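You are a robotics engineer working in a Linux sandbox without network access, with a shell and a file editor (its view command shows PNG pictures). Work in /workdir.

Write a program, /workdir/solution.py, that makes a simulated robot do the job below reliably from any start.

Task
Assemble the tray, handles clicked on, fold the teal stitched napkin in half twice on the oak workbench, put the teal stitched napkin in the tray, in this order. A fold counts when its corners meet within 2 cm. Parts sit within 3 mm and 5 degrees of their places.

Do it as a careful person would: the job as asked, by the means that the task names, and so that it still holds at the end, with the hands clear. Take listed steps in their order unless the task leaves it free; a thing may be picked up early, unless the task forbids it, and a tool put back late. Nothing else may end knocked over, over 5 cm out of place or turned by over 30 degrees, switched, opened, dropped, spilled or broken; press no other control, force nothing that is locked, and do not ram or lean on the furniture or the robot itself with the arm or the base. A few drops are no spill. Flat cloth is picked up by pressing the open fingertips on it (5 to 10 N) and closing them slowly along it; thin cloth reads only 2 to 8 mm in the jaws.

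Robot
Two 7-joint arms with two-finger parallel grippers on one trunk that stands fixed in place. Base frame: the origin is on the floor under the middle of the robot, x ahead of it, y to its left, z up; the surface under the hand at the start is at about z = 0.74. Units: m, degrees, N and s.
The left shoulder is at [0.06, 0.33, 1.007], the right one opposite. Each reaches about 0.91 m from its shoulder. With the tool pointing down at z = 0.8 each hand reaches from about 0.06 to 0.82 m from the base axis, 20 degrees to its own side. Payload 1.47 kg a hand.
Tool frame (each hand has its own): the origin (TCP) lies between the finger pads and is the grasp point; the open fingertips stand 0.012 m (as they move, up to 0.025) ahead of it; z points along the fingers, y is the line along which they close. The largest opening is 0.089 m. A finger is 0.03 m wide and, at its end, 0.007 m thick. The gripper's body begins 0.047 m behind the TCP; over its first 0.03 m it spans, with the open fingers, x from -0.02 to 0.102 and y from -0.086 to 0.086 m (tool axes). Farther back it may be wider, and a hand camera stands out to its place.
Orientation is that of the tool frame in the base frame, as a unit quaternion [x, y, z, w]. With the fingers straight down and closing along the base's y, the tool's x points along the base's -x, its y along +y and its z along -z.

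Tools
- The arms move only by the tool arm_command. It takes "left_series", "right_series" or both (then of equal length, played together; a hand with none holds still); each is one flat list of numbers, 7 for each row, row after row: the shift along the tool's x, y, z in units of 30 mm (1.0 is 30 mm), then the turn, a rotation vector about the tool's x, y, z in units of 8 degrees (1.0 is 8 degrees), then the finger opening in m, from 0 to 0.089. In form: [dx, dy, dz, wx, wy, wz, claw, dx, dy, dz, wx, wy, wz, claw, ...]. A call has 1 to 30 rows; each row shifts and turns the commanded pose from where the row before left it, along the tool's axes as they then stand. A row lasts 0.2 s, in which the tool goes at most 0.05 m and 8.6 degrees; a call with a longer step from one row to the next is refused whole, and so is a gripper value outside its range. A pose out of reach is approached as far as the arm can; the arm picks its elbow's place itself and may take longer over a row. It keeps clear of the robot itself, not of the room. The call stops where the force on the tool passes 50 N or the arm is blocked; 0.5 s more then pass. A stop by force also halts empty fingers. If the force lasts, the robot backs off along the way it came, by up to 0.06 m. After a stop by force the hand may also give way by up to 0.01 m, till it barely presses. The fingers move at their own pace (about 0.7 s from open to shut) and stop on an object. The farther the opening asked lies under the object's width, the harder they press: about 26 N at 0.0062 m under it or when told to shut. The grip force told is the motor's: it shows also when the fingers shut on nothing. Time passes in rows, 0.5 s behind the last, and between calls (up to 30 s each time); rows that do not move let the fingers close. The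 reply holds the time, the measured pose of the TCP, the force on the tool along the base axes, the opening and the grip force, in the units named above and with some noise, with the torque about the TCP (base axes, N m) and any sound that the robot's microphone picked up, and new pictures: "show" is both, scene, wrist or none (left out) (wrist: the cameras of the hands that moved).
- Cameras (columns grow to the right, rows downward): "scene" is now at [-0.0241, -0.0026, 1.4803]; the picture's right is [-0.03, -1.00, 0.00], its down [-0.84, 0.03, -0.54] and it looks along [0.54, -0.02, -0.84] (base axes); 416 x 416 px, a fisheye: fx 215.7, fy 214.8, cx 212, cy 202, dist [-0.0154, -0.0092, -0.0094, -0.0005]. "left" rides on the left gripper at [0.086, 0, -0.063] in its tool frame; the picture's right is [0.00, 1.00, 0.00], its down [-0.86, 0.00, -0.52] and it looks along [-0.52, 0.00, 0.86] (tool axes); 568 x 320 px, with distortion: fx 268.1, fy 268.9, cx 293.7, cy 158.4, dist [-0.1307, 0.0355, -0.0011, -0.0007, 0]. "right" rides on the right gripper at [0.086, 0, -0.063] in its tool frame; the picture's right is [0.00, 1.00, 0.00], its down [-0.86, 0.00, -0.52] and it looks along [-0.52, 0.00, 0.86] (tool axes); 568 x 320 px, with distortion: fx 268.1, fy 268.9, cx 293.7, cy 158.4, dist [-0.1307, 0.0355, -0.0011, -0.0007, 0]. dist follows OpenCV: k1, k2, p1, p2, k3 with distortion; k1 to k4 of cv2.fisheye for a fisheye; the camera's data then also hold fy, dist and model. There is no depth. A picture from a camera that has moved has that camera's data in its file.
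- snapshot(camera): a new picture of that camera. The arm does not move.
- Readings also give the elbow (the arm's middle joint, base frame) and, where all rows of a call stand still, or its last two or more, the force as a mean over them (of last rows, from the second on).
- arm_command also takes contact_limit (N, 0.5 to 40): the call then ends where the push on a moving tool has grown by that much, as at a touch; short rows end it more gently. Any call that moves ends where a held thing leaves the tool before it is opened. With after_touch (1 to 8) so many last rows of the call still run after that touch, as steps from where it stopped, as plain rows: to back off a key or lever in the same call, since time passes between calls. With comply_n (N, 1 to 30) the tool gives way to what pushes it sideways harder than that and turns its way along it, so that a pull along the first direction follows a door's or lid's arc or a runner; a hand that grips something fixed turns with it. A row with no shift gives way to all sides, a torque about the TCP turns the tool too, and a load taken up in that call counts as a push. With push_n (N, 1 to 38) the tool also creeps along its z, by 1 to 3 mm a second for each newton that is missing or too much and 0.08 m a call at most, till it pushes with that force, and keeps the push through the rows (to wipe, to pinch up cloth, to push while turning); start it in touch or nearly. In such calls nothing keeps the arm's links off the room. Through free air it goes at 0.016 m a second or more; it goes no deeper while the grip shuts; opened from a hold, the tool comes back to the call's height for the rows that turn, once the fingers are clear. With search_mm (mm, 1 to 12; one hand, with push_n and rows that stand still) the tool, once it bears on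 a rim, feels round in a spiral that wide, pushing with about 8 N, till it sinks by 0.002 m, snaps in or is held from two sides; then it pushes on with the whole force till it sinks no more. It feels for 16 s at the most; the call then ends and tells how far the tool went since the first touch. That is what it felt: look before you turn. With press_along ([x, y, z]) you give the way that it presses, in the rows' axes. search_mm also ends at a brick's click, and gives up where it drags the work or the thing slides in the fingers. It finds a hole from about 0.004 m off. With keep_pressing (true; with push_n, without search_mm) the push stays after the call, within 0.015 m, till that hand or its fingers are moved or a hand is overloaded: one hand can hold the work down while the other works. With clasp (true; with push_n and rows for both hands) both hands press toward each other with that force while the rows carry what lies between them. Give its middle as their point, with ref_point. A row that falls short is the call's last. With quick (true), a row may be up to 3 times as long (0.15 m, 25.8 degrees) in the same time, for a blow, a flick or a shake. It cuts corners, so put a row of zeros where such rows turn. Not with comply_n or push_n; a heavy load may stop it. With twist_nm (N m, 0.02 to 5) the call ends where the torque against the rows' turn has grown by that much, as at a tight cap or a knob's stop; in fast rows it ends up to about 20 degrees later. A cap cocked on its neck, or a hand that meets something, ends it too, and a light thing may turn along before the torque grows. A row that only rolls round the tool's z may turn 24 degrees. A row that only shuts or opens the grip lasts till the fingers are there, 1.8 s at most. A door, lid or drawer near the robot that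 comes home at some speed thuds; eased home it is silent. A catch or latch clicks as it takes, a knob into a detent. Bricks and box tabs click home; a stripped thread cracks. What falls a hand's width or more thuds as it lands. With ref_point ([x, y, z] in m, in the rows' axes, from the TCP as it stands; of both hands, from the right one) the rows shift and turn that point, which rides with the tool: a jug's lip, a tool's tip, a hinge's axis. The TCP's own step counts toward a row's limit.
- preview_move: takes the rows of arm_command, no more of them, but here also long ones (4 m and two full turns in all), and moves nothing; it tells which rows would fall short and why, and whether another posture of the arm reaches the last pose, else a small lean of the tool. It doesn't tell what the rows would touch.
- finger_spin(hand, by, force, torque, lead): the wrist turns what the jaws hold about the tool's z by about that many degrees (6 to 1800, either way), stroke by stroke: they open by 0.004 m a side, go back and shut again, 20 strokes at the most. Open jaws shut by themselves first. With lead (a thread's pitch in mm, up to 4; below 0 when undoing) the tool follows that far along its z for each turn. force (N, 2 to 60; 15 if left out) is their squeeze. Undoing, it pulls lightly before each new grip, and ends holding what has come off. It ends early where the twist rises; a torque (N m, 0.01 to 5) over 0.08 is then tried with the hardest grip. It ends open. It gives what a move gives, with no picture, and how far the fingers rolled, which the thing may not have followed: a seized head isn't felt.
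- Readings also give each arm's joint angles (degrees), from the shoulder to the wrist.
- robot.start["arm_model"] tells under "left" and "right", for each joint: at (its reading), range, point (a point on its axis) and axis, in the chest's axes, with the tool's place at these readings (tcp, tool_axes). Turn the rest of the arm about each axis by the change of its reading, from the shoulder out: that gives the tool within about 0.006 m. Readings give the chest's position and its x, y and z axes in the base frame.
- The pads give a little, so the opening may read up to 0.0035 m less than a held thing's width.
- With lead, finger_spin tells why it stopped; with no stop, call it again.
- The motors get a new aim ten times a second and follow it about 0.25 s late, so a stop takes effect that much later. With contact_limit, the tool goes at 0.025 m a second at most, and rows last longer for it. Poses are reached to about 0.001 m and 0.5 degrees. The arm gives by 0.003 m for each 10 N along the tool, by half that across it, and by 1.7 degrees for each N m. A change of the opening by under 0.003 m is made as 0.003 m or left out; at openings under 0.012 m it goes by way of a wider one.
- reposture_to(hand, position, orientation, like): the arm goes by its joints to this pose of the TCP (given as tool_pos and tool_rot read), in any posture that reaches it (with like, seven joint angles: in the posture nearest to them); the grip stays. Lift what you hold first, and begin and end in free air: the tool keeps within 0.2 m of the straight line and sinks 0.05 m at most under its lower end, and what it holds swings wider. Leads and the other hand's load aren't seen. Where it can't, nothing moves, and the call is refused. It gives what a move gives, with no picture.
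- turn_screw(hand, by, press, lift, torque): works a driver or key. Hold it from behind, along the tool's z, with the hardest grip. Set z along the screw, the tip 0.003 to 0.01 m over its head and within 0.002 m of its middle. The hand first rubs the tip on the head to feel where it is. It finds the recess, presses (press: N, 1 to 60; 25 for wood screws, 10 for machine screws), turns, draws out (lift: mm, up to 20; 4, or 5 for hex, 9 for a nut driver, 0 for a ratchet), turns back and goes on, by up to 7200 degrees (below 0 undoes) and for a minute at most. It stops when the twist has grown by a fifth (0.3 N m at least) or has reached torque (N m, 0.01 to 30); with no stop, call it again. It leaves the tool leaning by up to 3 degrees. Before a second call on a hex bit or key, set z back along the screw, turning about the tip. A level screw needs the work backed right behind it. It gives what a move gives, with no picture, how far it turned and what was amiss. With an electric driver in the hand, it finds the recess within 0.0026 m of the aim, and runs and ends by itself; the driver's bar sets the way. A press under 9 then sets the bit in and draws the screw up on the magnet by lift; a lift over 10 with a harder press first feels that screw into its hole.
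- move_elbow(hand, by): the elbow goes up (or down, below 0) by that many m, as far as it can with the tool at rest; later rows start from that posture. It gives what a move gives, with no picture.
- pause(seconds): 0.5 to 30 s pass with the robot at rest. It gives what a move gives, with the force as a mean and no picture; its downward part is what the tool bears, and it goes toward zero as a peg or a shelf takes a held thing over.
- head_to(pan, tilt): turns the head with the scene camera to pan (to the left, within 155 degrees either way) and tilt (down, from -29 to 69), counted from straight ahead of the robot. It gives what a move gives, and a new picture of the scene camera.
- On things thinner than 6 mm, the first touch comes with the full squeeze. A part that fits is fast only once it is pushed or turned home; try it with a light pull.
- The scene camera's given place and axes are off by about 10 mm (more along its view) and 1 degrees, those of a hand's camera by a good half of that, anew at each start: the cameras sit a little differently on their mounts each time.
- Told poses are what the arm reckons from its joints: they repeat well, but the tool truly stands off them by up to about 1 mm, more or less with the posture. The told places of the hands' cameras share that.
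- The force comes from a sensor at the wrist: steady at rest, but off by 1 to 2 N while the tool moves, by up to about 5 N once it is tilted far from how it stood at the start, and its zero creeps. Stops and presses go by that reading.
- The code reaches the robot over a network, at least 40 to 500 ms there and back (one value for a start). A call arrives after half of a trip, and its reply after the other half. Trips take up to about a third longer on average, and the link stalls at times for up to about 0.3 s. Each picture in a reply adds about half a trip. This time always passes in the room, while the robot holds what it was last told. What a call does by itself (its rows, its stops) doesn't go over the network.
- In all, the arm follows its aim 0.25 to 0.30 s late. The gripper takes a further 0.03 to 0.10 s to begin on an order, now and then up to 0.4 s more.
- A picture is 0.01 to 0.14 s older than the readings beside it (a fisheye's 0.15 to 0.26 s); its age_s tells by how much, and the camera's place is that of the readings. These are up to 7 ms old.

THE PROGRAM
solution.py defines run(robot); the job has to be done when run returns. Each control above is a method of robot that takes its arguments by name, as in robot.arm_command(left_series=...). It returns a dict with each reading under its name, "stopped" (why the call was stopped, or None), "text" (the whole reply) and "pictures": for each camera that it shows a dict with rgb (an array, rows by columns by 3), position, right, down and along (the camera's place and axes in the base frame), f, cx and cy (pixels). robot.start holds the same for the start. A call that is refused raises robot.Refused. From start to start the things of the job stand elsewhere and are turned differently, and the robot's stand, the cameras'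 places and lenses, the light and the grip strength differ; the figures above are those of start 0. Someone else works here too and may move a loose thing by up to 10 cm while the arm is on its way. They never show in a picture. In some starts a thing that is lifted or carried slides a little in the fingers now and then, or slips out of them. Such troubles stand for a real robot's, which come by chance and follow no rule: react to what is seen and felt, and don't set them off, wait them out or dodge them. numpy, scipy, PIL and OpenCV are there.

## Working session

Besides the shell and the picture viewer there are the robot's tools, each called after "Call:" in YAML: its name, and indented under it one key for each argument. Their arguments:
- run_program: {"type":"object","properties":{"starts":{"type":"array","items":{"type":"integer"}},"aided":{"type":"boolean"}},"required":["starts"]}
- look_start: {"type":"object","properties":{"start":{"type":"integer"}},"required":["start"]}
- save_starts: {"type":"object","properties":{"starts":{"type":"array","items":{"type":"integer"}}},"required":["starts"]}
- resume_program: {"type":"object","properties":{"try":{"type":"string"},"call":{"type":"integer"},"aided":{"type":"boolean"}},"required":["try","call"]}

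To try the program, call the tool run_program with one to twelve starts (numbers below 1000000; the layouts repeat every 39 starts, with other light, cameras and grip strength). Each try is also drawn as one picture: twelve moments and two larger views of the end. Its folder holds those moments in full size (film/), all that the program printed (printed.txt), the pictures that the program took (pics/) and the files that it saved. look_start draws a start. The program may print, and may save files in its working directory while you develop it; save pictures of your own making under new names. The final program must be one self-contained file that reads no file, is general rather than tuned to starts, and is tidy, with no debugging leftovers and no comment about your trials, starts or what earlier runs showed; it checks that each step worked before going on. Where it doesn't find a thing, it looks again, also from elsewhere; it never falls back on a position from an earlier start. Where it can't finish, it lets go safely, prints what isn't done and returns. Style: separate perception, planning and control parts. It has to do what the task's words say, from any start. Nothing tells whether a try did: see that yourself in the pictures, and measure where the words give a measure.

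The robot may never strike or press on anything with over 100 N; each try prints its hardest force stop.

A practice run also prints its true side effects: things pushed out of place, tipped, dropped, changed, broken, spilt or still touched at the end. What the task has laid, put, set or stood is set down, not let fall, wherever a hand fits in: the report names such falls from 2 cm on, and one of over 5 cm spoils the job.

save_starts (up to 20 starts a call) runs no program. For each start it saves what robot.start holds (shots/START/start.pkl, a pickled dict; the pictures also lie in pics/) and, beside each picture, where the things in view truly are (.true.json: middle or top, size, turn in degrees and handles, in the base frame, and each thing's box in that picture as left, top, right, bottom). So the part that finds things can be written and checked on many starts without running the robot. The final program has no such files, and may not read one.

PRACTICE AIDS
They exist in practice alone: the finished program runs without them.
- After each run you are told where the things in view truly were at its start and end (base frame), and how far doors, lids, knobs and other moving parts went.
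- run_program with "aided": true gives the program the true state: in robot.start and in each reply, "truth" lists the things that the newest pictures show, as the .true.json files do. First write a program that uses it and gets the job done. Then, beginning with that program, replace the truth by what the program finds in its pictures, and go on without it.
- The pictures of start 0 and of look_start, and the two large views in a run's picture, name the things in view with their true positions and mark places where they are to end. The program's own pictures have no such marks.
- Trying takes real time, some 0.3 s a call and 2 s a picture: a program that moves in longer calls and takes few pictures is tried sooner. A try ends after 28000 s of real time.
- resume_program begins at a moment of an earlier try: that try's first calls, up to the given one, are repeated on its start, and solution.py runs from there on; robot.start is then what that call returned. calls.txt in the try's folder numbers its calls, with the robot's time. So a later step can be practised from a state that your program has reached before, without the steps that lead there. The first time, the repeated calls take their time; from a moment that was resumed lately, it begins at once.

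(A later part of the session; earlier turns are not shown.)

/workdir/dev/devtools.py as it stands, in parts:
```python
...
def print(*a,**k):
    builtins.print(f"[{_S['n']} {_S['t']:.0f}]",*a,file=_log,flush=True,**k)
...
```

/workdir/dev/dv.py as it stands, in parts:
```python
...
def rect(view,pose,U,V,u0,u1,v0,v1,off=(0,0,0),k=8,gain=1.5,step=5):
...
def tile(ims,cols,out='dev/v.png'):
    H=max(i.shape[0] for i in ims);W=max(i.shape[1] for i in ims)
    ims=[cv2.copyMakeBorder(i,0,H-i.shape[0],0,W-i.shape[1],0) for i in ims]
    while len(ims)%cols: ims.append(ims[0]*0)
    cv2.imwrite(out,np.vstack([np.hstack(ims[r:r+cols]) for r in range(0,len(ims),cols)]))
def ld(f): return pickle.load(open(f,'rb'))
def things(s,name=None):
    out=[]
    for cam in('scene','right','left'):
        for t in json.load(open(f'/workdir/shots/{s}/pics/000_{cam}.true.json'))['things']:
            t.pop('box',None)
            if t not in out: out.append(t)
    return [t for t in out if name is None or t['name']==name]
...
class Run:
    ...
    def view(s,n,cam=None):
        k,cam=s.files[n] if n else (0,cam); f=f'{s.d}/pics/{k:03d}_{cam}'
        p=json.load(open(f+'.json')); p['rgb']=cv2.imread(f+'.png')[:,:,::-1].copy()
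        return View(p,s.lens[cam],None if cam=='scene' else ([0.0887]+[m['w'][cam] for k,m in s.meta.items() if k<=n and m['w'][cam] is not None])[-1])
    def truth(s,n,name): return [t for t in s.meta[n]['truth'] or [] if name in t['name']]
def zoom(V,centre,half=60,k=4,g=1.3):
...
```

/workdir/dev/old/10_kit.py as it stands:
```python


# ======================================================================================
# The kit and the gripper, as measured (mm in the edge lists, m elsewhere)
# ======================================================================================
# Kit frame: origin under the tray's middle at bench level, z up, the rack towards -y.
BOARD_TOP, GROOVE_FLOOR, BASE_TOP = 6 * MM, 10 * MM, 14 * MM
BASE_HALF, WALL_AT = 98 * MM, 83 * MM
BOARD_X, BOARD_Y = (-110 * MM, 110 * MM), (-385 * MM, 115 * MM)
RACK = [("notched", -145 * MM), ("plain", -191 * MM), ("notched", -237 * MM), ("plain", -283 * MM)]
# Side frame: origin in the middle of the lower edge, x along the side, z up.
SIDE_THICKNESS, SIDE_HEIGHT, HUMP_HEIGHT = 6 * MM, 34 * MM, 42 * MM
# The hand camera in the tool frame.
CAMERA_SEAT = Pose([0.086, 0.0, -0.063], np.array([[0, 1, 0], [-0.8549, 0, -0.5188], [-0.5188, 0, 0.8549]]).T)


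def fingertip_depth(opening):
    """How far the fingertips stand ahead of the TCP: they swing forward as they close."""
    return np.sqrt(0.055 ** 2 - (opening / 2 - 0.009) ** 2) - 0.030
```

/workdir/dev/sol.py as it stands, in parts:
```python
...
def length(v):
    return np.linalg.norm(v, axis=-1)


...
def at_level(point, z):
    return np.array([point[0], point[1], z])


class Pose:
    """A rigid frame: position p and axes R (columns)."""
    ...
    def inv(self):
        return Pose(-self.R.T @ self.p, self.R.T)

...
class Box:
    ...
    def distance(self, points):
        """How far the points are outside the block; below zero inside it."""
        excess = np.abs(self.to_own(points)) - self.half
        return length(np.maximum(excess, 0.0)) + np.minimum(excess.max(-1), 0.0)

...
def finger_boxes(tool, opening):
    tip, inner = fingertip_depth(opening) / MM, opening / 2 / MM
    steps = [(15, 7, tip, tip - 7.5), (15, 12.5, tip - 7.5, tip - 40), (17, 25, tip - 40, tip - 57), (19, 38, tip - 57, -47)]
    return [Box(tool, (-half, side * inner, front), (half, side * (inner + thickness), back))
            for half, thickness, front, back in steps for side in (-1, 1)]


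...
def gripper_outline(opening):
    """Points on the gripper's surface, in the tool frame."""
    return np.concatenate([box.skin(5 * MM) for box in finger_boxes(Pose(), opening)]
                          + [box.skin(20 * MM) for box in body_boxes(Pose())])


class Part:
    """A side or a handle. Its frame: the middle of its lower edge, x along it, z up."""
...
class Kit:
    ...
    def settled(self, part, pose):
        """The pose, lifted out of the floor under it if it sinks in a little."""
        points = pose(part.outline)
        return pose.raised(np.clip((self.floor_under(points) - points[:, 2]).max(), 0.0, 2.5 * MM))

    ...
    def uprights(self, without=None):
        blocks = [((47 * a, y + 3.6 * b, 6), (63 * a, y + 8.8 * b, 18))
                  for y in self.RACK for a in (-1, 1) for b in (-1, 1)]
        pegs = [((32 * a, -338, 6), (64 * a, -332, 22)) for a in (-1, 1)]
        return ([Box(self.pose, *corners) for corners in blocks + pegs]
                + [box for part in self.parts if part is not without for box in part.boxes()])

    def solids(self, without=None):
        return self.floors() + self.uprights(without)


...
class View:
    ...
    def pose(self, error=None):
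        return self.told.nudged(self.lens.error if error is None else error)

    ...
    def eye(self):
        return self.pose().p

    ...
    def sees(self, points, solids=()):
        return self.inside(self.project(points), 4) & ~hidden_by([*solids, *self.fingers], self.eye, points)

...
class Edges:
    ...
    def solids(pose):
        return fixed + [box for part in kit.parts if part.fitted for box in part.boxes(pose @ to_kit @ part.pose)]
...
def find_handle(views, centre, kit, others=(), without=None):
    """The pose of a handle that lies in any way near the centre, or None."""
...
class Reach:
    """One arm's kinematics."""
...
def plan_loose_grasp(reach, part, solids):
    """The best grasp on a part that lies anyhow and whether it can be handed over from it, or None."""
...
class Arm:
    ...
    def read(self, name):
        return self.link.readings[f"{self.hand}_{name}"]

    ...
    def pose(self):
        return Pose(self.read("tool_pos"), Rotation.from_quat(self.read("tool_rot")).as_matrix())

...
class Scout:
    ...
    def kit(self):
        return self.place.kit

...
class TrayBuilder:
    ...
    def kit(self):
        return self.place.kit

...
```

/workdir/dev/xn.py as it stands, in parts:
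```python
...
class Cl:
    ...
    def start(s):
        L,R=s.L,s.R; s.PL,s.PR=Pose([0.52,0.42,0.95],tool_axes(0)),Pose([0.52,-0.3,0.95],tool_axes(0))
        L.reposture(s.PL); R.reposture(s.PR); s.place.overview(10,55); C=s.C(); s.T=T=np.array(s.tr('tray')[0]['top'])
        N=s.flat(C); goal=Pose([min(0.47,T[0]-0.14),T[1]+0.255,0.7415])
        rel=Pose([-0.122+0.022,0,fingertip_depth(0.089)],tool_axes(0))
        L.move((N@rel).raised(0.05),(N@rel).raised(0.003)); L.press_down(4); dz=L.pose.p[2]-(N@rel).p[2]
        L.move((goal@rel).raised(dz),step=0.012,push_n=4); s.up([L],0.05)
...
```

View /workdir/dev/v.png

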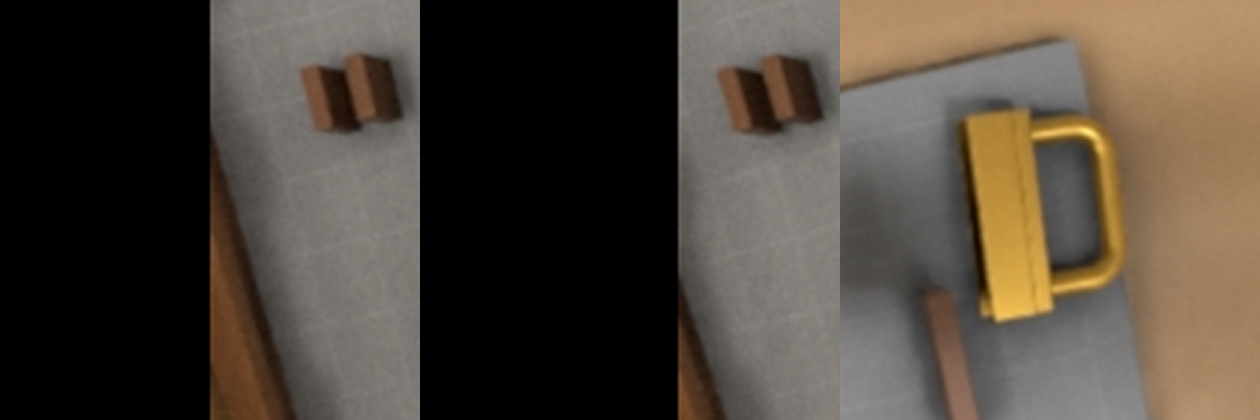

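```bash
cd /workdir && cat > dev/h12.py <<'E'
exec(open('/workdir/dev/dv.py').read())
st=ld('shots/28/start.pkl'); reach=Reach(st,'right')
ims=[]
for name,n,p in(('064_start1006',195,[.605,-.447,.75]),('064_start1006',218,[.6,-.45,.75]),('064_start1030',190,[.762,-.494,.75])):
    r=Run(name,'sides'); ks=[k for k,c in r.pics if k<=n][-2:]; kit=r.kit
    for s in kit.sides: s.pose=kit.pose@s.place
    h=Part('handle',Pose()); kit.handles=[h]; h.pose=kit.settled(h,find_handle([r.view(k) for k in ks],np.array(p),kit,(),h))
    g,_=plan_loose_grasp(reach,h,kit.solids(h)); T=h.pose@g.tool
    print(kit.pose.p,kit.pose.yaw,r.truth(ks[0],'board') or r.truth(ks[0],'napkin tray'))
    print([round(1000*min(b.distance(T(gripper_outline(o))).min() for b in kit.uprights(h)),1) for o in(g.opening,g.width)])
    for k in ks:
        im,d=zoom(r.view(k),np.array(p),70,3)
        for b in kit.uprights(h)[:18]+finger_boxes(T,g.opening)[:2]:
            C=b.pose(np.array(list(itertools.product((-1,1),repeat=3)))*b.half)
            for i,j in itertools.combinations(range(8),2):
                if bin(i^j).count('1')==1: d(C[[i,j]],(0,255,0),True)
        ims.append(im)
tile(ims[::2]+ims[1::2],3)
E
python3 dev/h12.py
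```

```text
[ 0.64 -0.07  0.74] -0.24260107061143388 [{'name': 'tray parts board', 'centre': [0.639, -0.209, 0.751], 'size': [0.5, 0.22, 0.022], 'yaw': -90.0, 'tilt': 0, 'foot_top_z': [0.74, 0.762]}]
[np.float64(1.1), np.float64(1.4)]
[ 0.64 -0.07  0.74] -0.24260107061143388 [{'name': 'tray parts board', 'centre': [0.639, -0.209, 0.751], 'size': [0.5, 0.22, 0.022], 'yaw': -90.0, 'tilt': 0, 'foot_top_z': [0.74, 0.762]}]
[np.float64(1.3), np.float64(5.7)]
[ 0.69 -0.12  0.74] 0.09921914004918113 [{'name': 'tray parts board', 'centre': [0.688, -0.26, 0.751], 'size': [0.5, 0.22, 0.022], 'yaw': -90.0, 'tilt': 0, 'foot_top_z': [0.74, 0.762]}]
[np.float64(1.4), np.float64(2.0)]
```

View /workdir/dev/v.png

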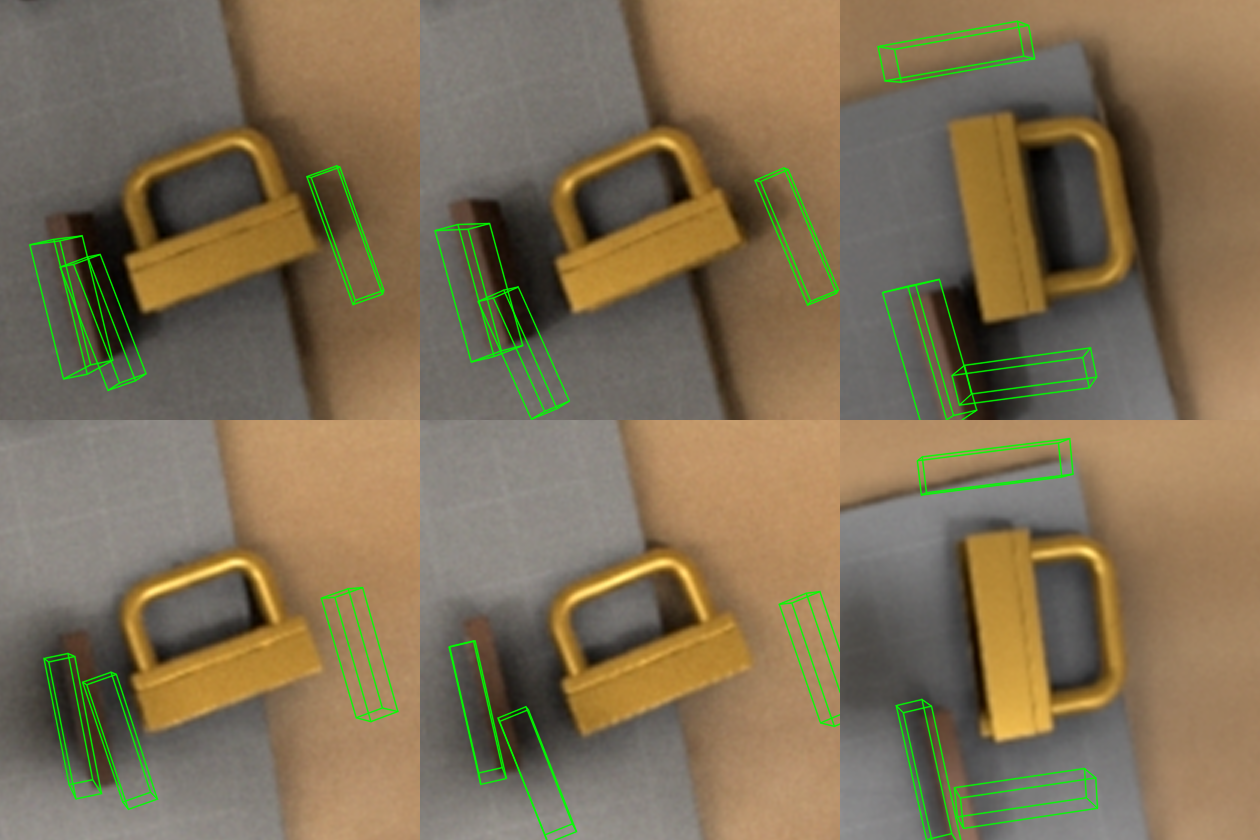

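```bash
cd /workdir && cat > dev/h13.py <<'E'
exec(open('/workdir/dev/dv.py').read())
ims=[]
for name in('064_start1000','064_start1018','064_start1024'):
    r=Run(name); kit=r.kit; S=int(name.split('start')[1])%39; T=np.array(things(S,'tray')[0]['top']); P=Pose(at_level(T,.74))
    best=[]
    for k,c in r.pics:
        if c=='right' and 20<k<45:
            V=r.view(k); q=P([0,-.335,.022])
            if V.sees(P([[-.07,-.335,.022],[.07,-.335,.022]])).all(): best.append((length(V.eye-q)+abs(V.eye[1]-q[1]),k))
    V=r.view(min(best)[1]); print(name,min(best),(P.inv()(V.eye)*1000).round())
    ims.append(rect(V,P,X,Y,-80,80,-355,-268,off=(0,0,22),k=4,step=10))
    ims.append(rect(V,P,X,Y,-80,80,-355,-268,off=(0,0,18),k=4,step=10))
tile(ims,2)
E
python3 dev/h13.py
```

```text
064_start1000 (np.float64(0.23864501411487557), 28) [ -15. -381.  208.]
064_start1018 (np.float64(0.19486250103921496), 26) [  39. -346.  202.]
064_start1024 (np.float64(0.34604064770005444), 32) [  15. -243.  258.]
```

View /workdir/dev/v.png

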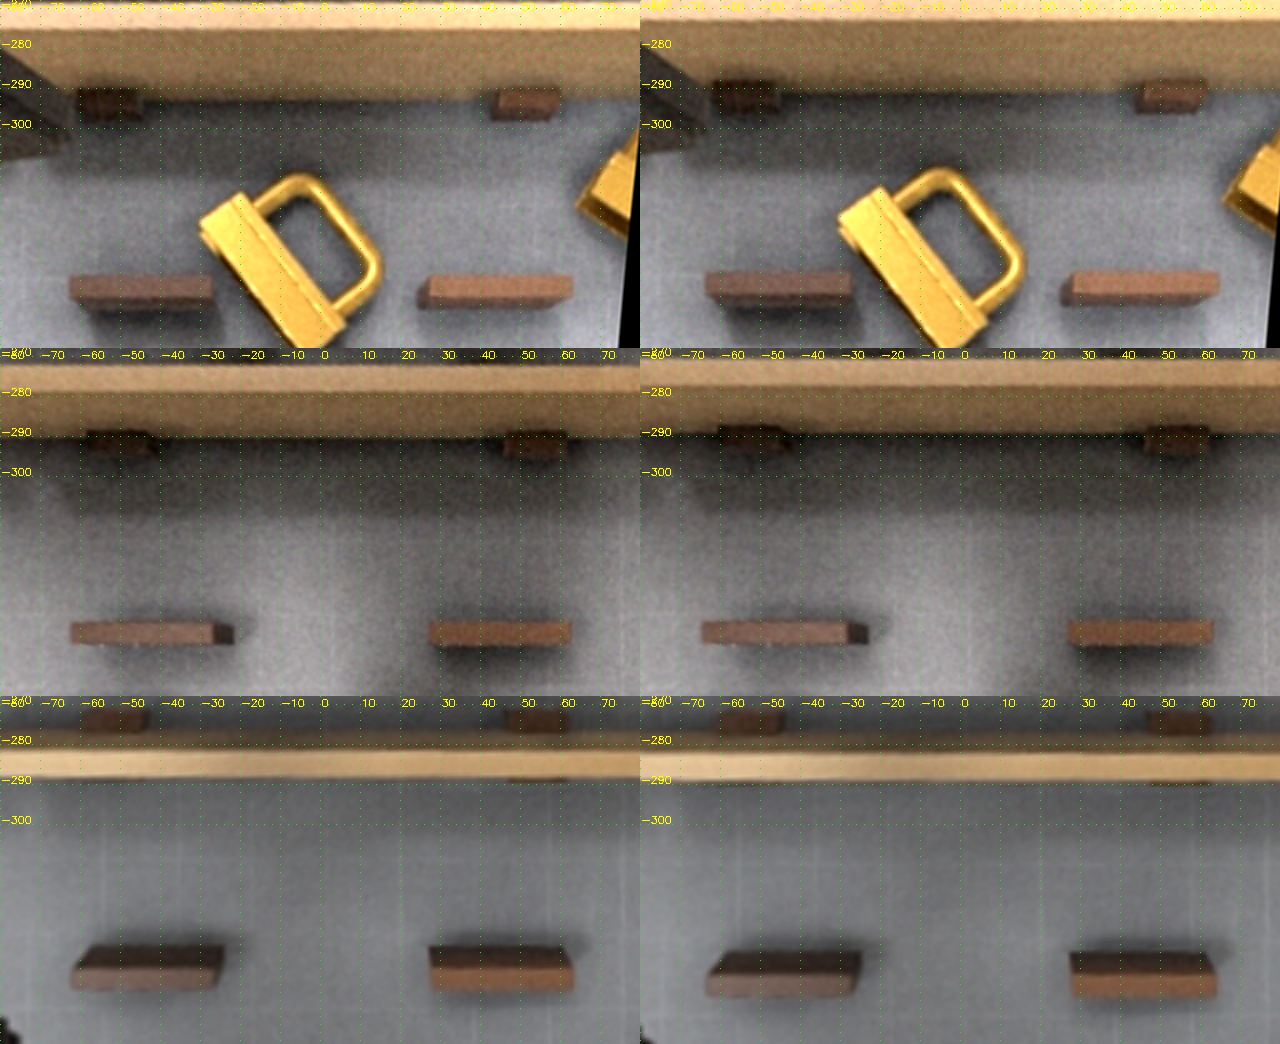

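```bash
cd /workdir; wc -l src/*; cat src/10_kit.py
```

```text
   160 src/00_head.py
   118 src/10_kit.py
   226 src/20_camera.py
   403 src/30_find.py
    82 src/35_cloth.py
   274 src/40_plan.py
    62 src/45_cloth_plan.py
   220 src/50_control.py
   545 src/60_tray.py
   281 src/70_napkin.py
    24 src/90_run.py
  2395 total


# ======================================================================================
# Models of the gripper and of the tray kit
# ======================================================================================
BENCH_LEVEL = 0.74
WIDE_OPEN = 0.089
CAMERA_SEAT = Pose([0.086, 0.0, -0.063], np.array([[0, 1, 0], [-0.8549, 0, -0.5188], [-0.5188, 0, 0.8549]]).T)


def fingertip_depth(opening):
    """How far the fingertips stand ahead of the TCP: they swing forward as they close."""
    return np.sqrt(0.055 ** 2 - (opening / 2 - 0.009) ** 2) - 0.030


def finger_boxes(tool, opening):
    tip, inner = fingertip_depth(opening) / MM, opening / 2 / MM
    steps = [(15, 7, tip, tip - 7.5), (15, 12.5, tip - 7.5, tip - 40), (17, 25, tip - 40, tip - 57), (19, 38, tip - 57, -47)]
    return [Box(tool, (-half, side * inner, front), (half, side * (inner + thickness), back))
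            for half, thickness, front, back in steps for side in (-1, 1)]


def body_boxes(tool):
    return [Box(tool, (-20, -86, -47), (20, 86, -77)), Box(tool, (20, -50, -47), (106, 50, -90)),
            Box(tool, (-48, -60, -77), (55, 60, -270))]


@functools.lru_cache(maxsize=64)
def gripper_outline(opening):
    """Points on the gripper's surface, in the tool frame."""
    return np.concatenate([box.skin(5 * MM) for box in finger_boxes(Pose(), opening)]
                          + [box.skin(20 * MM) for box in body_boxes(Pose())])


class Part:
    """A side or a handle. Its frame: the middle of its lower edge, x along it, z up."""

    SHAPES = {
        "plain side": [((-98, -3, 0), (98, 3, 34))],
        "notched side": [((-98, -3, 0), (98, 3, 34)), ((22.5, -3, 34), (46, 3, 42)), ((-46, -3, 34), (-22.5, 3, 42))],
        "handle": [((-22, -5, 0), (22, 5, 14)), ((14.5, -2.5, 14), (19.5, 2.5, 33)),
                   ((-19.5, -2.5, 14), (-14.5, 2.5, 33)), ((-17, -2.5, 30.5), (17, 2.5, 35.5))]}

    def __init__(self, kind, pose, place=None):
        self.kind, self.pose, self.place = kind, pose, place
        self.fitted = self.held = self.clicked = False
        self.misses = 0
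        self.outline = np.concatenate([box.skin(6 * MM) for box in self.boxes(Pose())])
        self.thickness = 10 * MM if kind == "handle" else 6 * MM
        self.centre = Z * 17 * MM

    def boxes(self, pose=None):
        return [Box(pose or self.pose, *corners) for corners in self.SHAPES[self.kind]]

    @property
    def middle(self):
        return self.pose(self.centre)


class Kit:
    """The parts board with all that is on it. Its frame: under the tray's middle, the rack towards -y."""

    BOARD, BASE = ((-110, -385, 0), (110, 115, 6)), ((-106, -106, 6), (106, 106, 14))
    RACK, LEVELS = (-145, -191, -237, -283), (0, 6, 10, 14)
    FLOOR, WALL_AT, WALL_TOP = 14 * MM, 83 * MM, 44 * MM
    SEATS = (Pose([0, 0.083, 0.034]), Pose([0, -0.083, 0.034]))

    def __init__(self, pose):
        self.pose, self.handles = pose, []
        orders = [("plain side", self.RACK[1], 90), ("plain side", self.RACK[3], -90),
                  ("notched side", self.RACK[0], 180), ("notched side", self.RACK[2], 0)]
        self.sides = [Part(kind, pose @ Pose([0, y * MM, 6 * MM]),
                           Pose(R=turn(Z, yaw)) @ Pose([0, -self.WALL_AT, 10 * MM])) for kind, y, yaw in orders]

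    @property
    def level(self):
        return self.pose.p[2]

    @property
    def parts(self):
        return self.sides + self.handles

    def move_to(self, pose):
        """Take a new estimate of the frame; what rests on the board goes with it."""
        board, change, self.pose = Box(self.pose, *self.BOARD), pose @ self.pose.inv(), pose
        for part in self.parts:
            if not part.held and board.distance(at_level(part.middle, self.level)) < 5 * MM:
                part.pose = change @ part.pose

    def floors(self):
        bench = Box(Pose([0, 0, self.level]), (-2000, -2000, -200), (2000, 2000, 0))
        return [bench, Box(self.pose, *self.BOARD), Box(self.pose, *self.BASE)]

    def floor_under(self, points):
        """The level of the bench, the board or the base under each point."""
        x, y, _ = np.moveaxis(self.pose.inv()(points) / MM, -1, 0)
        on_base, on_board = np.maximum(np.abs(x), np.abs(y)) < 96, (np.abs(x) < 108) & (y > -383) & (y < 113)
        return self.level + np.select([on_base, on_board], [14, 6], 0) * MM

    def settled(self, part, pose):
        """The pose, lifted out of the floor under it if it sinks in a little."""
        points = pose(part.outline)
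        return pose.raised(np.clip((self.floor_under(points) - points[:, 2]).max(), 0.0, 2.5 * MM))

    def is_taken(self, side, pose):
        """Whether another side is where this one would be at the pose."""
        core = pose(np.array(list(itertools.product(range(-70, 71, 20), [0], (3, 17, 31)))) * MM)
        return any(np.mean(other.boxes()[0].distance(core) < 0) > 0.25 for other in self.sides if other is not side)

    def uprights(self, without=None):
        blocks = [((47 * a, y + 3.6 * b, 6), (63 * a, y + 8.8 * b, 18))
                  for y in self.RACK for a in (-1, 1) for b in (-1, 1)]
        pegs = [((32 * a, -338, 6), (64 * a, -332, 22)) for a in (-1, 1)]
        return ([Box(self.pose, *corners) for corners in blocks + pegs]
                + [box for part in self.parts if part is not without for box in part.boxes()])

    def solids(self, without=None):
        return self.floors() + self.uprights(without)
```

```bash
cd /workdir; cat src/40_plan.py
```

```text
# ======================================================================================
# Planning: what an arm can reach, where it looks from, how it grips and which way it goes
# ======================================================================================
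class Reach:
    """One arm's kinematics."""

    WRIST_BACK, WRIST_OFFSET, STRETCH = 0.247, 0.076, 0.6485

    def __init__(self, readings, hand):
        model = readings["arm_model"][hand]
        chest = Pose(readings["chest position"], np.array(readings["chest axes"]).T)
        self.points, self.axes = chest(model["point"]), unit(model["axis"]) @ chest.R.T
        self.shoulder, self.zero_angles = self.points[0], np.radians(model["at"])
        self.zero_tool = chest @ Pose(model["tcp"], np.array(model["tool_axes"]).T)
        self.limits = np.array(model["range"], float)

    def to_wrist(self, pose):
        return pose.p - self.WRIST_BACK * pose.R[:, 2] - self.shoulder

    def spare(self, pose):
        """How much farther the arm could stretch at this pose of the tool."""
        v = self.to_wrist(pose)
        along = v @ pose.R[:, 2]
        return self.STRETCH - np.hypot(along, np.sqrt(max(v @ v - along ** 2, 0.0)) - self.WRIST_OFFSET)

    def roll(self, pose):
        """The tool's turn away from facing straight out from the shoulder."""
        return wrap(self._split(pose.R)[0] - heading(self.to_wrist(pose)))

    @staticmethod
    def _split(R):
        """Axes as (facing, lean): the upright tool's heading and the turn that leans it."""
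        axis = np.array([R[1, 2], -R[0, 2], 0.0])
        lean = unit(axis) * np.arctan2(length(axis), -R[2, 2])
        return heading(rotation(lean).T @ R[:, 0]), lean

    def _forward(self, angles):
        frame, points, axes = Pose(), [], []
        for point, axis, angle in zip(self.points, self.axes, angles - self.zero_angles):
            points.append(frame(point))
            axes.append(frame.R @ axis)
            R = rotation(axis * angle)
            frame = frame @ Pose(point - R @ point, R)
        return frame @ self.zero_tool, np.array(points), np.array(axes)

    def angles(self, goal):
        """Joint angles for the pose with the elbow straight up, whatever the joints' limits."""
        angles = np.radians([heading(self.to_wrist(goal)), 20.0, 0.0, 110.0, 0.0, 50.0, -self.roll(goal)])
        for _ in range(40):
            tool, points, axes = self._forward(angles)
            error = np.r_[goal.p - tool.p, 0.3 * rotation_vector(goal.R @ tool.R.T)]
            if length(error) < 2 * MM:
                break
            jacobian = np.r_[np.cross(axes, tool.p - points).T, 0.3 * axes.T] * [1, 1, 0, 1, 1, 1, 1]
            step = jacobian.T @ np.linalg.solve(jacobian @ jacobian.T + 1e-4 * np.eye(6), error)
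            angles = angles + step * min(1.0, 0.3 / max(np.abs(step).max(), 1e-9))
        return np.degrees(angles)

    def nearly_allows(self, pose):
        return self.spare(pose) > 3 * MM and abs(self.roll(pose)) < 150

    def allows(self, pose):
        if not self.nearly_allows(pose):
            return False
        angles = self.angles(pose)
        return bool(np.all((angles > self.limits[:, 0] + 1) & (angles < self.limits[:, 1] - 1)) and abs(angles[6]) < 155)

    def between(self, a, b, step, count=1):
        """Poses from a (left out) to b; the wrist goes the way round that keeps it in range."""
        (facing, lean_a), (facing_b, lean_b) = self._split(a.R), self._split(b.R)
        swing = self.roll(b) - self.roll(a)
        swing += wrap(facing_b - facing - swing)
        angle = abs(swing) + np.degrees(length(lean_b - lean_a))
        count = int(max(count, np.ceil(length(b.p - a.p) / step), np.ceil(angle / 8.0)))
        return [Pose(a.p + t * (b.p - a.p), rotation(lean_a + t * (lean_b - lean_a)) @ tool_axes(facing + t * swing))
                for t in np.arange(1, count + 1) / count]

    def leaned_in(self, pose, about, spare=0.012):
        """The pose, leaned about a point towards the shoulder as far as the reach needs."""
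        axis = np.cross(Z, at_level(self.shoulder - about, 0.0))
        for degrees in range(0, 60, 4):
            leaned = pose.turned(axis, degrees, about)
            if self.spare(leaned) > spare:
                break
        return leaned


def plan_view(reach, outline, solids, target, distance, facing, slant=0.0, aside=0.0):
    """A pose from which the hand camera looks at the target; `slant` tips its view towards `facing`."""
    sight, axes = unit(CAMERA_SEAT.R[:, 2] + 0.12 * X), tool_axes(facing, slant + 25.0)
    for farther in np.arange(0.0, 0.2, 0.015):
        pose = Pose(target - axes @ (CAMERA_SEAT.p + sight * (distance + farther) + aside * Y), axes)
        pose = reach.leaned_in(pose, target)
        if keeps_clear(pose(outline), solids, 0.02):
            break
    return pose


def plan_route(reach, start, goal, outline, solids, margin=8 * MM):
    """Waypoints to the goal: straight if that is clear, else over what is in the way, as low as may be."""
    def clear(a, b):
        return all(keeps_clear(pose(outline), solids, margin) for pose in [a] + reach.between(a, b, 0.015))

    if clear(start, goal):
        return [goal]
    for rise in np.arange(0.0, 0.16, 0.012):
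        level = max(start.p[2], goal.p[2]) + rise
        up, over = (Pose(at_level(pose.p, level), pose.R) for pose in (start, goal))
        if clear(up, over):
            break
    return [up, over, goal]


class Grasp:
    """How a part is gripped: the tool's pose in its frame, the width between the jaws, and their opening before."""

    def __init__(self, tip, axes, width, opening):
        self.tool = Pose(tip - axes[:, 2] * fingertip_depth(width), axes)
        self.width, self.opening = width, opening

    def has_room(self, pose, solids):
        """Whether the gripper, open and shut, is clear of the solids with the part at this pose."""
        tool = pose @ self.tool
        return all(keeps_clear(tool(gripper_outline(opening)), solids, MM) for opening in (self.width, self.opening))

    def covers(self, points):
        """The share of these points of the part that lie between the pads."""
        local = self.tool.inv()(points)
        return np.mean((np.abs(local[:, 0]) < 14.5 * MM) & (local[:, 2] < fingertip_depth(self.width) - 0.7 * MM))


def top_grasp(part, offset, facing=0.0, lean=0.0, low=None):
    """A grip across the part's thickness from over its top; `low` is the height of the fingertips on it."""
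    low = low or (2.5 * MM if part.kind == "handle" else 12 * MM)
    tip = [offset, 0.0, low + 0.015 * abs(np.sin(np.radians(lean)))]
    return Grasp(tip, tool_axes(facing, lean), part.thickness, part.thickness + 0.02)


def plan_fitting(reach, part, place, solids):
    """A grasp with which the part can be taken as it stands and put in its place, and the pose to put it at."""
    if part.pose.tilt > (25 if part.kind == "handle" else 50):
        return None
    is_side = part.kind != "handle"
    offsets = (0.0, -0.02, 0.02, -0.04, 0.04, -0.06, 0.06) if is_side else (0.0,)
    lows = (12 * MM, 21 * MM) if is_side else (2.5 * MM, 7 * MM)
    options = []
    for offset, facing, lean, low in itertools.product(offsets, (0, 180), range(-16, 49, 8), lows):
        grasp = top_grasp(part, offset, facing, lean, low)
        pick = part.pose @ grasp.tool
        if not (reach.nearly_allows(pick) and reach.nearly_allows(pick.raised(0.05))):
            continue
        for goal, tilt in itertools.product((place, place.reversed()), (0, -3, 3, -5, 5) if part.kind == "plain side" else (0,)):
            goal = goal.turned(goal.R[:, 0], tilt)
            put = goal @ grasp.tool
            if reach.nearly_allows(put) and reach.nearly_allows(put.raised(0.06)):
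                stretch = max(0.02 - min(reach.spare(pick), reach.spare(put)), 0.0)
                cost = (abs(offset) / 0.02 + abs(lean) / 16 + abs(tilt) / 2 + 3 * (low > lows[0]) + stretch / 0.008
                        + (reach.roll(pick) / 90) ** 2 + (reach.roll(put) / 90) ** 2)
                options.append((cost, grasp, goal))
    for _, grasp, goal in sorted(options, key=lambda option: option[0])[:150]:
        if all(grasp.has_room(pose, solids) and reach.allows(pose @ grasp.tool) for pose in (part.pose, goal)):
            return grasp, goal
    return None


def plan_entry(kit, goal):
    """A notched side's pose over its place, shifted and turned to meet the slots of the plain sides as they stand."""
    slots = [min(wall.pose([[-Kit.WALL_AT, 0, 0], [Kit.WALL_AT, 0, 0]]), key=lambda slot: length(slot - goal.p))
             for wall in kit.sides[:2]]
    rear, front = sorted(slots, key=lambda slot: slot @ goal.R[:, 0])
    return Pose(at_level((rear + front) / 2, goal.p[2]), turn(Z, heading(front - rear)))


def holds(part):
    """Pairs of faces by which a part can be gripped: their middle, half extent, direction and distance (mm)."""
    if part.kind == "handle":
        return [(7 * Z, (0, 4.5, 6.5), X, 44), (17.7 * Z, (9, 0.3, 0), Z, 35.5), (7 * Z, (9, 0, 6), Y, 10)]
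    return ([(17 * Z + x * X, (9, 2.5, 0), Z, 34) for x in (0, -72, 72)]
            + [(z * Z + x * X, (9, 0, 7), Y, 6) for x in (0, -45, 45) for z in (8, 26)])


def can_be_passed_on(part, closing, axes, centre):
    """Whether a grip leaves the other hand room to take the part from over its top."""
    if part.kind == "handle":
        return closing is X and axes[2, 0] < 0 and -0.12 < axes[2, 2] < 0.45
    return closing is Z and abs(axes[0, 2]) < 0.3 and centre @ axes[:, 0] > -1


def plan_loose_grasp(reach, part, solids):
    """The best grasp on a part that lies anyhow and whether it can be handed over from it, or None."""
    down, options = -part.pose.R[2], []
    grid = np.array(list(itertools.product((-1, -0.33, 0.33, 1), repeat=3)))
    for (centre, extent, closing, width), spin, skew, way in itertools.product(
            holds(part), (0, -12, 12, -25, 25, -38, 38), (0, -6, 6, -12, 12, -17, 17), (-1, 1)):
        approach = turn(closing, spin) @ unit(down - (down @ closing) * closing)
        axes = np.c_[np.cross(way * closing, approach), way * closing, approach] @ turn(X, skew)
        slope = abs(axes[:, 1] @ down)
        if abs(closing @ down) > 0.7 or abs(skew) > 6 and (part.kind == "handle" or slope > abs(closing @ down)):
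            continue
        tool = part.pose @ Grasp(centre * MM, axes, width * MM, None).tool
        if not (reach.allows(tool) and reach.spare(tool.raised(0.04)) > 8 * MM):
            continue
        passable = can_be_passed_on(part, closing, axes, centre)
        faces = [(centre + side * closing * width / 2 + grid * extent) * MM for side in (-1, 1)]
        for depth, aside, slack in itertools.product(np.arange(-3.0, 8.0, 0.9), (0, -5, 5, -10, 10, -15, 15), (20, 9)):
            grasp = Grasp((centre + axes @ [aside, 0.0, depth]) * MM, axes, width * MM, (width + slack) * MM)
            covered = min(grasp.covers(face) for face in faces)
            cost = (abs(spin) / 15 + abs(aside) / 8 + (20 - slack) / 8 + 5 * (1 - covered) + 3 * slope + abs(centre[0]) / 50
                    + (abs(skew) / 5 + depth / 10 if part.kind == "handle" else abs(skew) / 12 - depth / 6)
                    + 5 * (not passable) + 10 * (covered < 0.3))
            if covered > 0.2:
                options.append((cost, grasp, passable))
    for _, grasp, passable in sorted(options, key=lambda option: option[0]):
        if grasp.has_room(part.pose, solids):
            return grasp, passable
    return None


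def plan_push(reach, part, kit):
    """Where the shut fingertips go down beside a part that can't be gripped, and the stroke that gives it more room."""
    points, solids, fingers = part.pose(part.outline), kit.solids(part), gripper_outline(0.0)
    middle = at_level(points.mean(0), points[:, 2].min())
    hurdles = kit.uprights(part) + [floor for floor in kit.floors() if floor.high[2] > middle[2] + 3 * MM
                                    and floor.distance(at_level(middle, floor.high[2])) > 0.005]

    def room(shift):
        return min(box.distance(points + shift).min() for box in hurdles)

    def worth(shift):
        far = length((middle + shift - reach.shoulder)[:2])
        return min(room(shift), 0.018) - 0.3 * max(far - 0.66, 3 * (far - 0.7), 0.33 - far, 0.0) - 0.1 * length(shift)

    shifts = [direction(way) * distance for way in range(0, 360, 20) for distance in (0.012, 0.024, 0.04, 0.07)]
    shifts = [shift for shift in shifts
              if all(room(shift * t) > min(room(0.0) - MM, 2 * MM) for t in np.linspace(0.1, 1.0, 10))]
    for shift, turned, rise in itertools.product(sorted(shifts, key=worth, reverse=True), (0, -90, 90, -45, 45), (2, 8, 14)):
        way, facing = unit(shift), heading(shift) + turned
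        facing += 180 * (abs(wrap(facing - heading(middle - reach.shoulder))) > 90)
        tool = reach.leaned_in(Pose(middle + Z * fingertip_depth(0.0), tool_axes(facing)), middle, 0.035)
        tool = tool.raised(middle[2] + rise * MM - tool(fingers)[:, 2].min())
        if keeps_clear(points - 1.5 * MM * Z, finger_boxes(tool, 0.0), 0.0):
            continue
        while not keeps_clear(points, finger_boxes(tool, 0.0), 3 * MM):
            tool = tool.shifted(-2 * MM * way)
        stroke = shift + 4 * MM * way
        if all(keeps_clear(pose(fingers), solids, MM) and reach.allows(pose)
               for pose in (tool.shifted(stroke * t) for t in np.linspace(0.0, 1.0, 6))):
            return tool, stroke
    raise Mishap(f"there is no room to get at a {part.kind}")


def plan_handover(part, grasp):
    """How the right hand holds the part out over a spot of the bench, and the left hand's grasp on it there."""
    held = Pose(Z * 0.06, turn(X, -0.55 * angle_between(-grasp.tool.R[:, 2], Z)))
    held = max((held, held.reversed()), key=lambda pose: (pose @ grasp.tool).p[2] - pose(part.centre)[2])
    if part.kind == "handle":
        return held, top_grasp(part, 0.0, 0 if held.R[0, 0] > 0 else 180, low=4 * MM)
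    away = -np.sign(grasp.tool.R[0, 0])
    offset = grasp.tool(Z * 0.024)[0] + away * 0.07
    return held, top_grasp(part, offset, 0 if away > 0 else 180, low=14 * MM)


def plan_spot(bench, kit, part, needs):
    """A free place in the middle of the bench; `needs` pairs arms' reaches with tool poses counted from that place."""
    points, room = bench
    needed = 0.07 if part.kind == "handle" else 0.125
    for other in kit.parts:
        if other is not part:
            room = np.minimum(room, length((points - other.middle)[:, :2]) - (0.02 if other.kind == "handle" else 0.1))
    cost = length((points[:, :2] - [0.42, -0.06]) * [1.5, 1.0]) + 10 * np.maximum(needed - room, 0.0)
    spots = [at_level(points[k], kit.level) for k in np.argsort(cost)[:1500:5]]
    return next((spot for spot in spots if all(reach.allows(tool.shifted(spot)) for reach, tool in needs)), spots[0])
```

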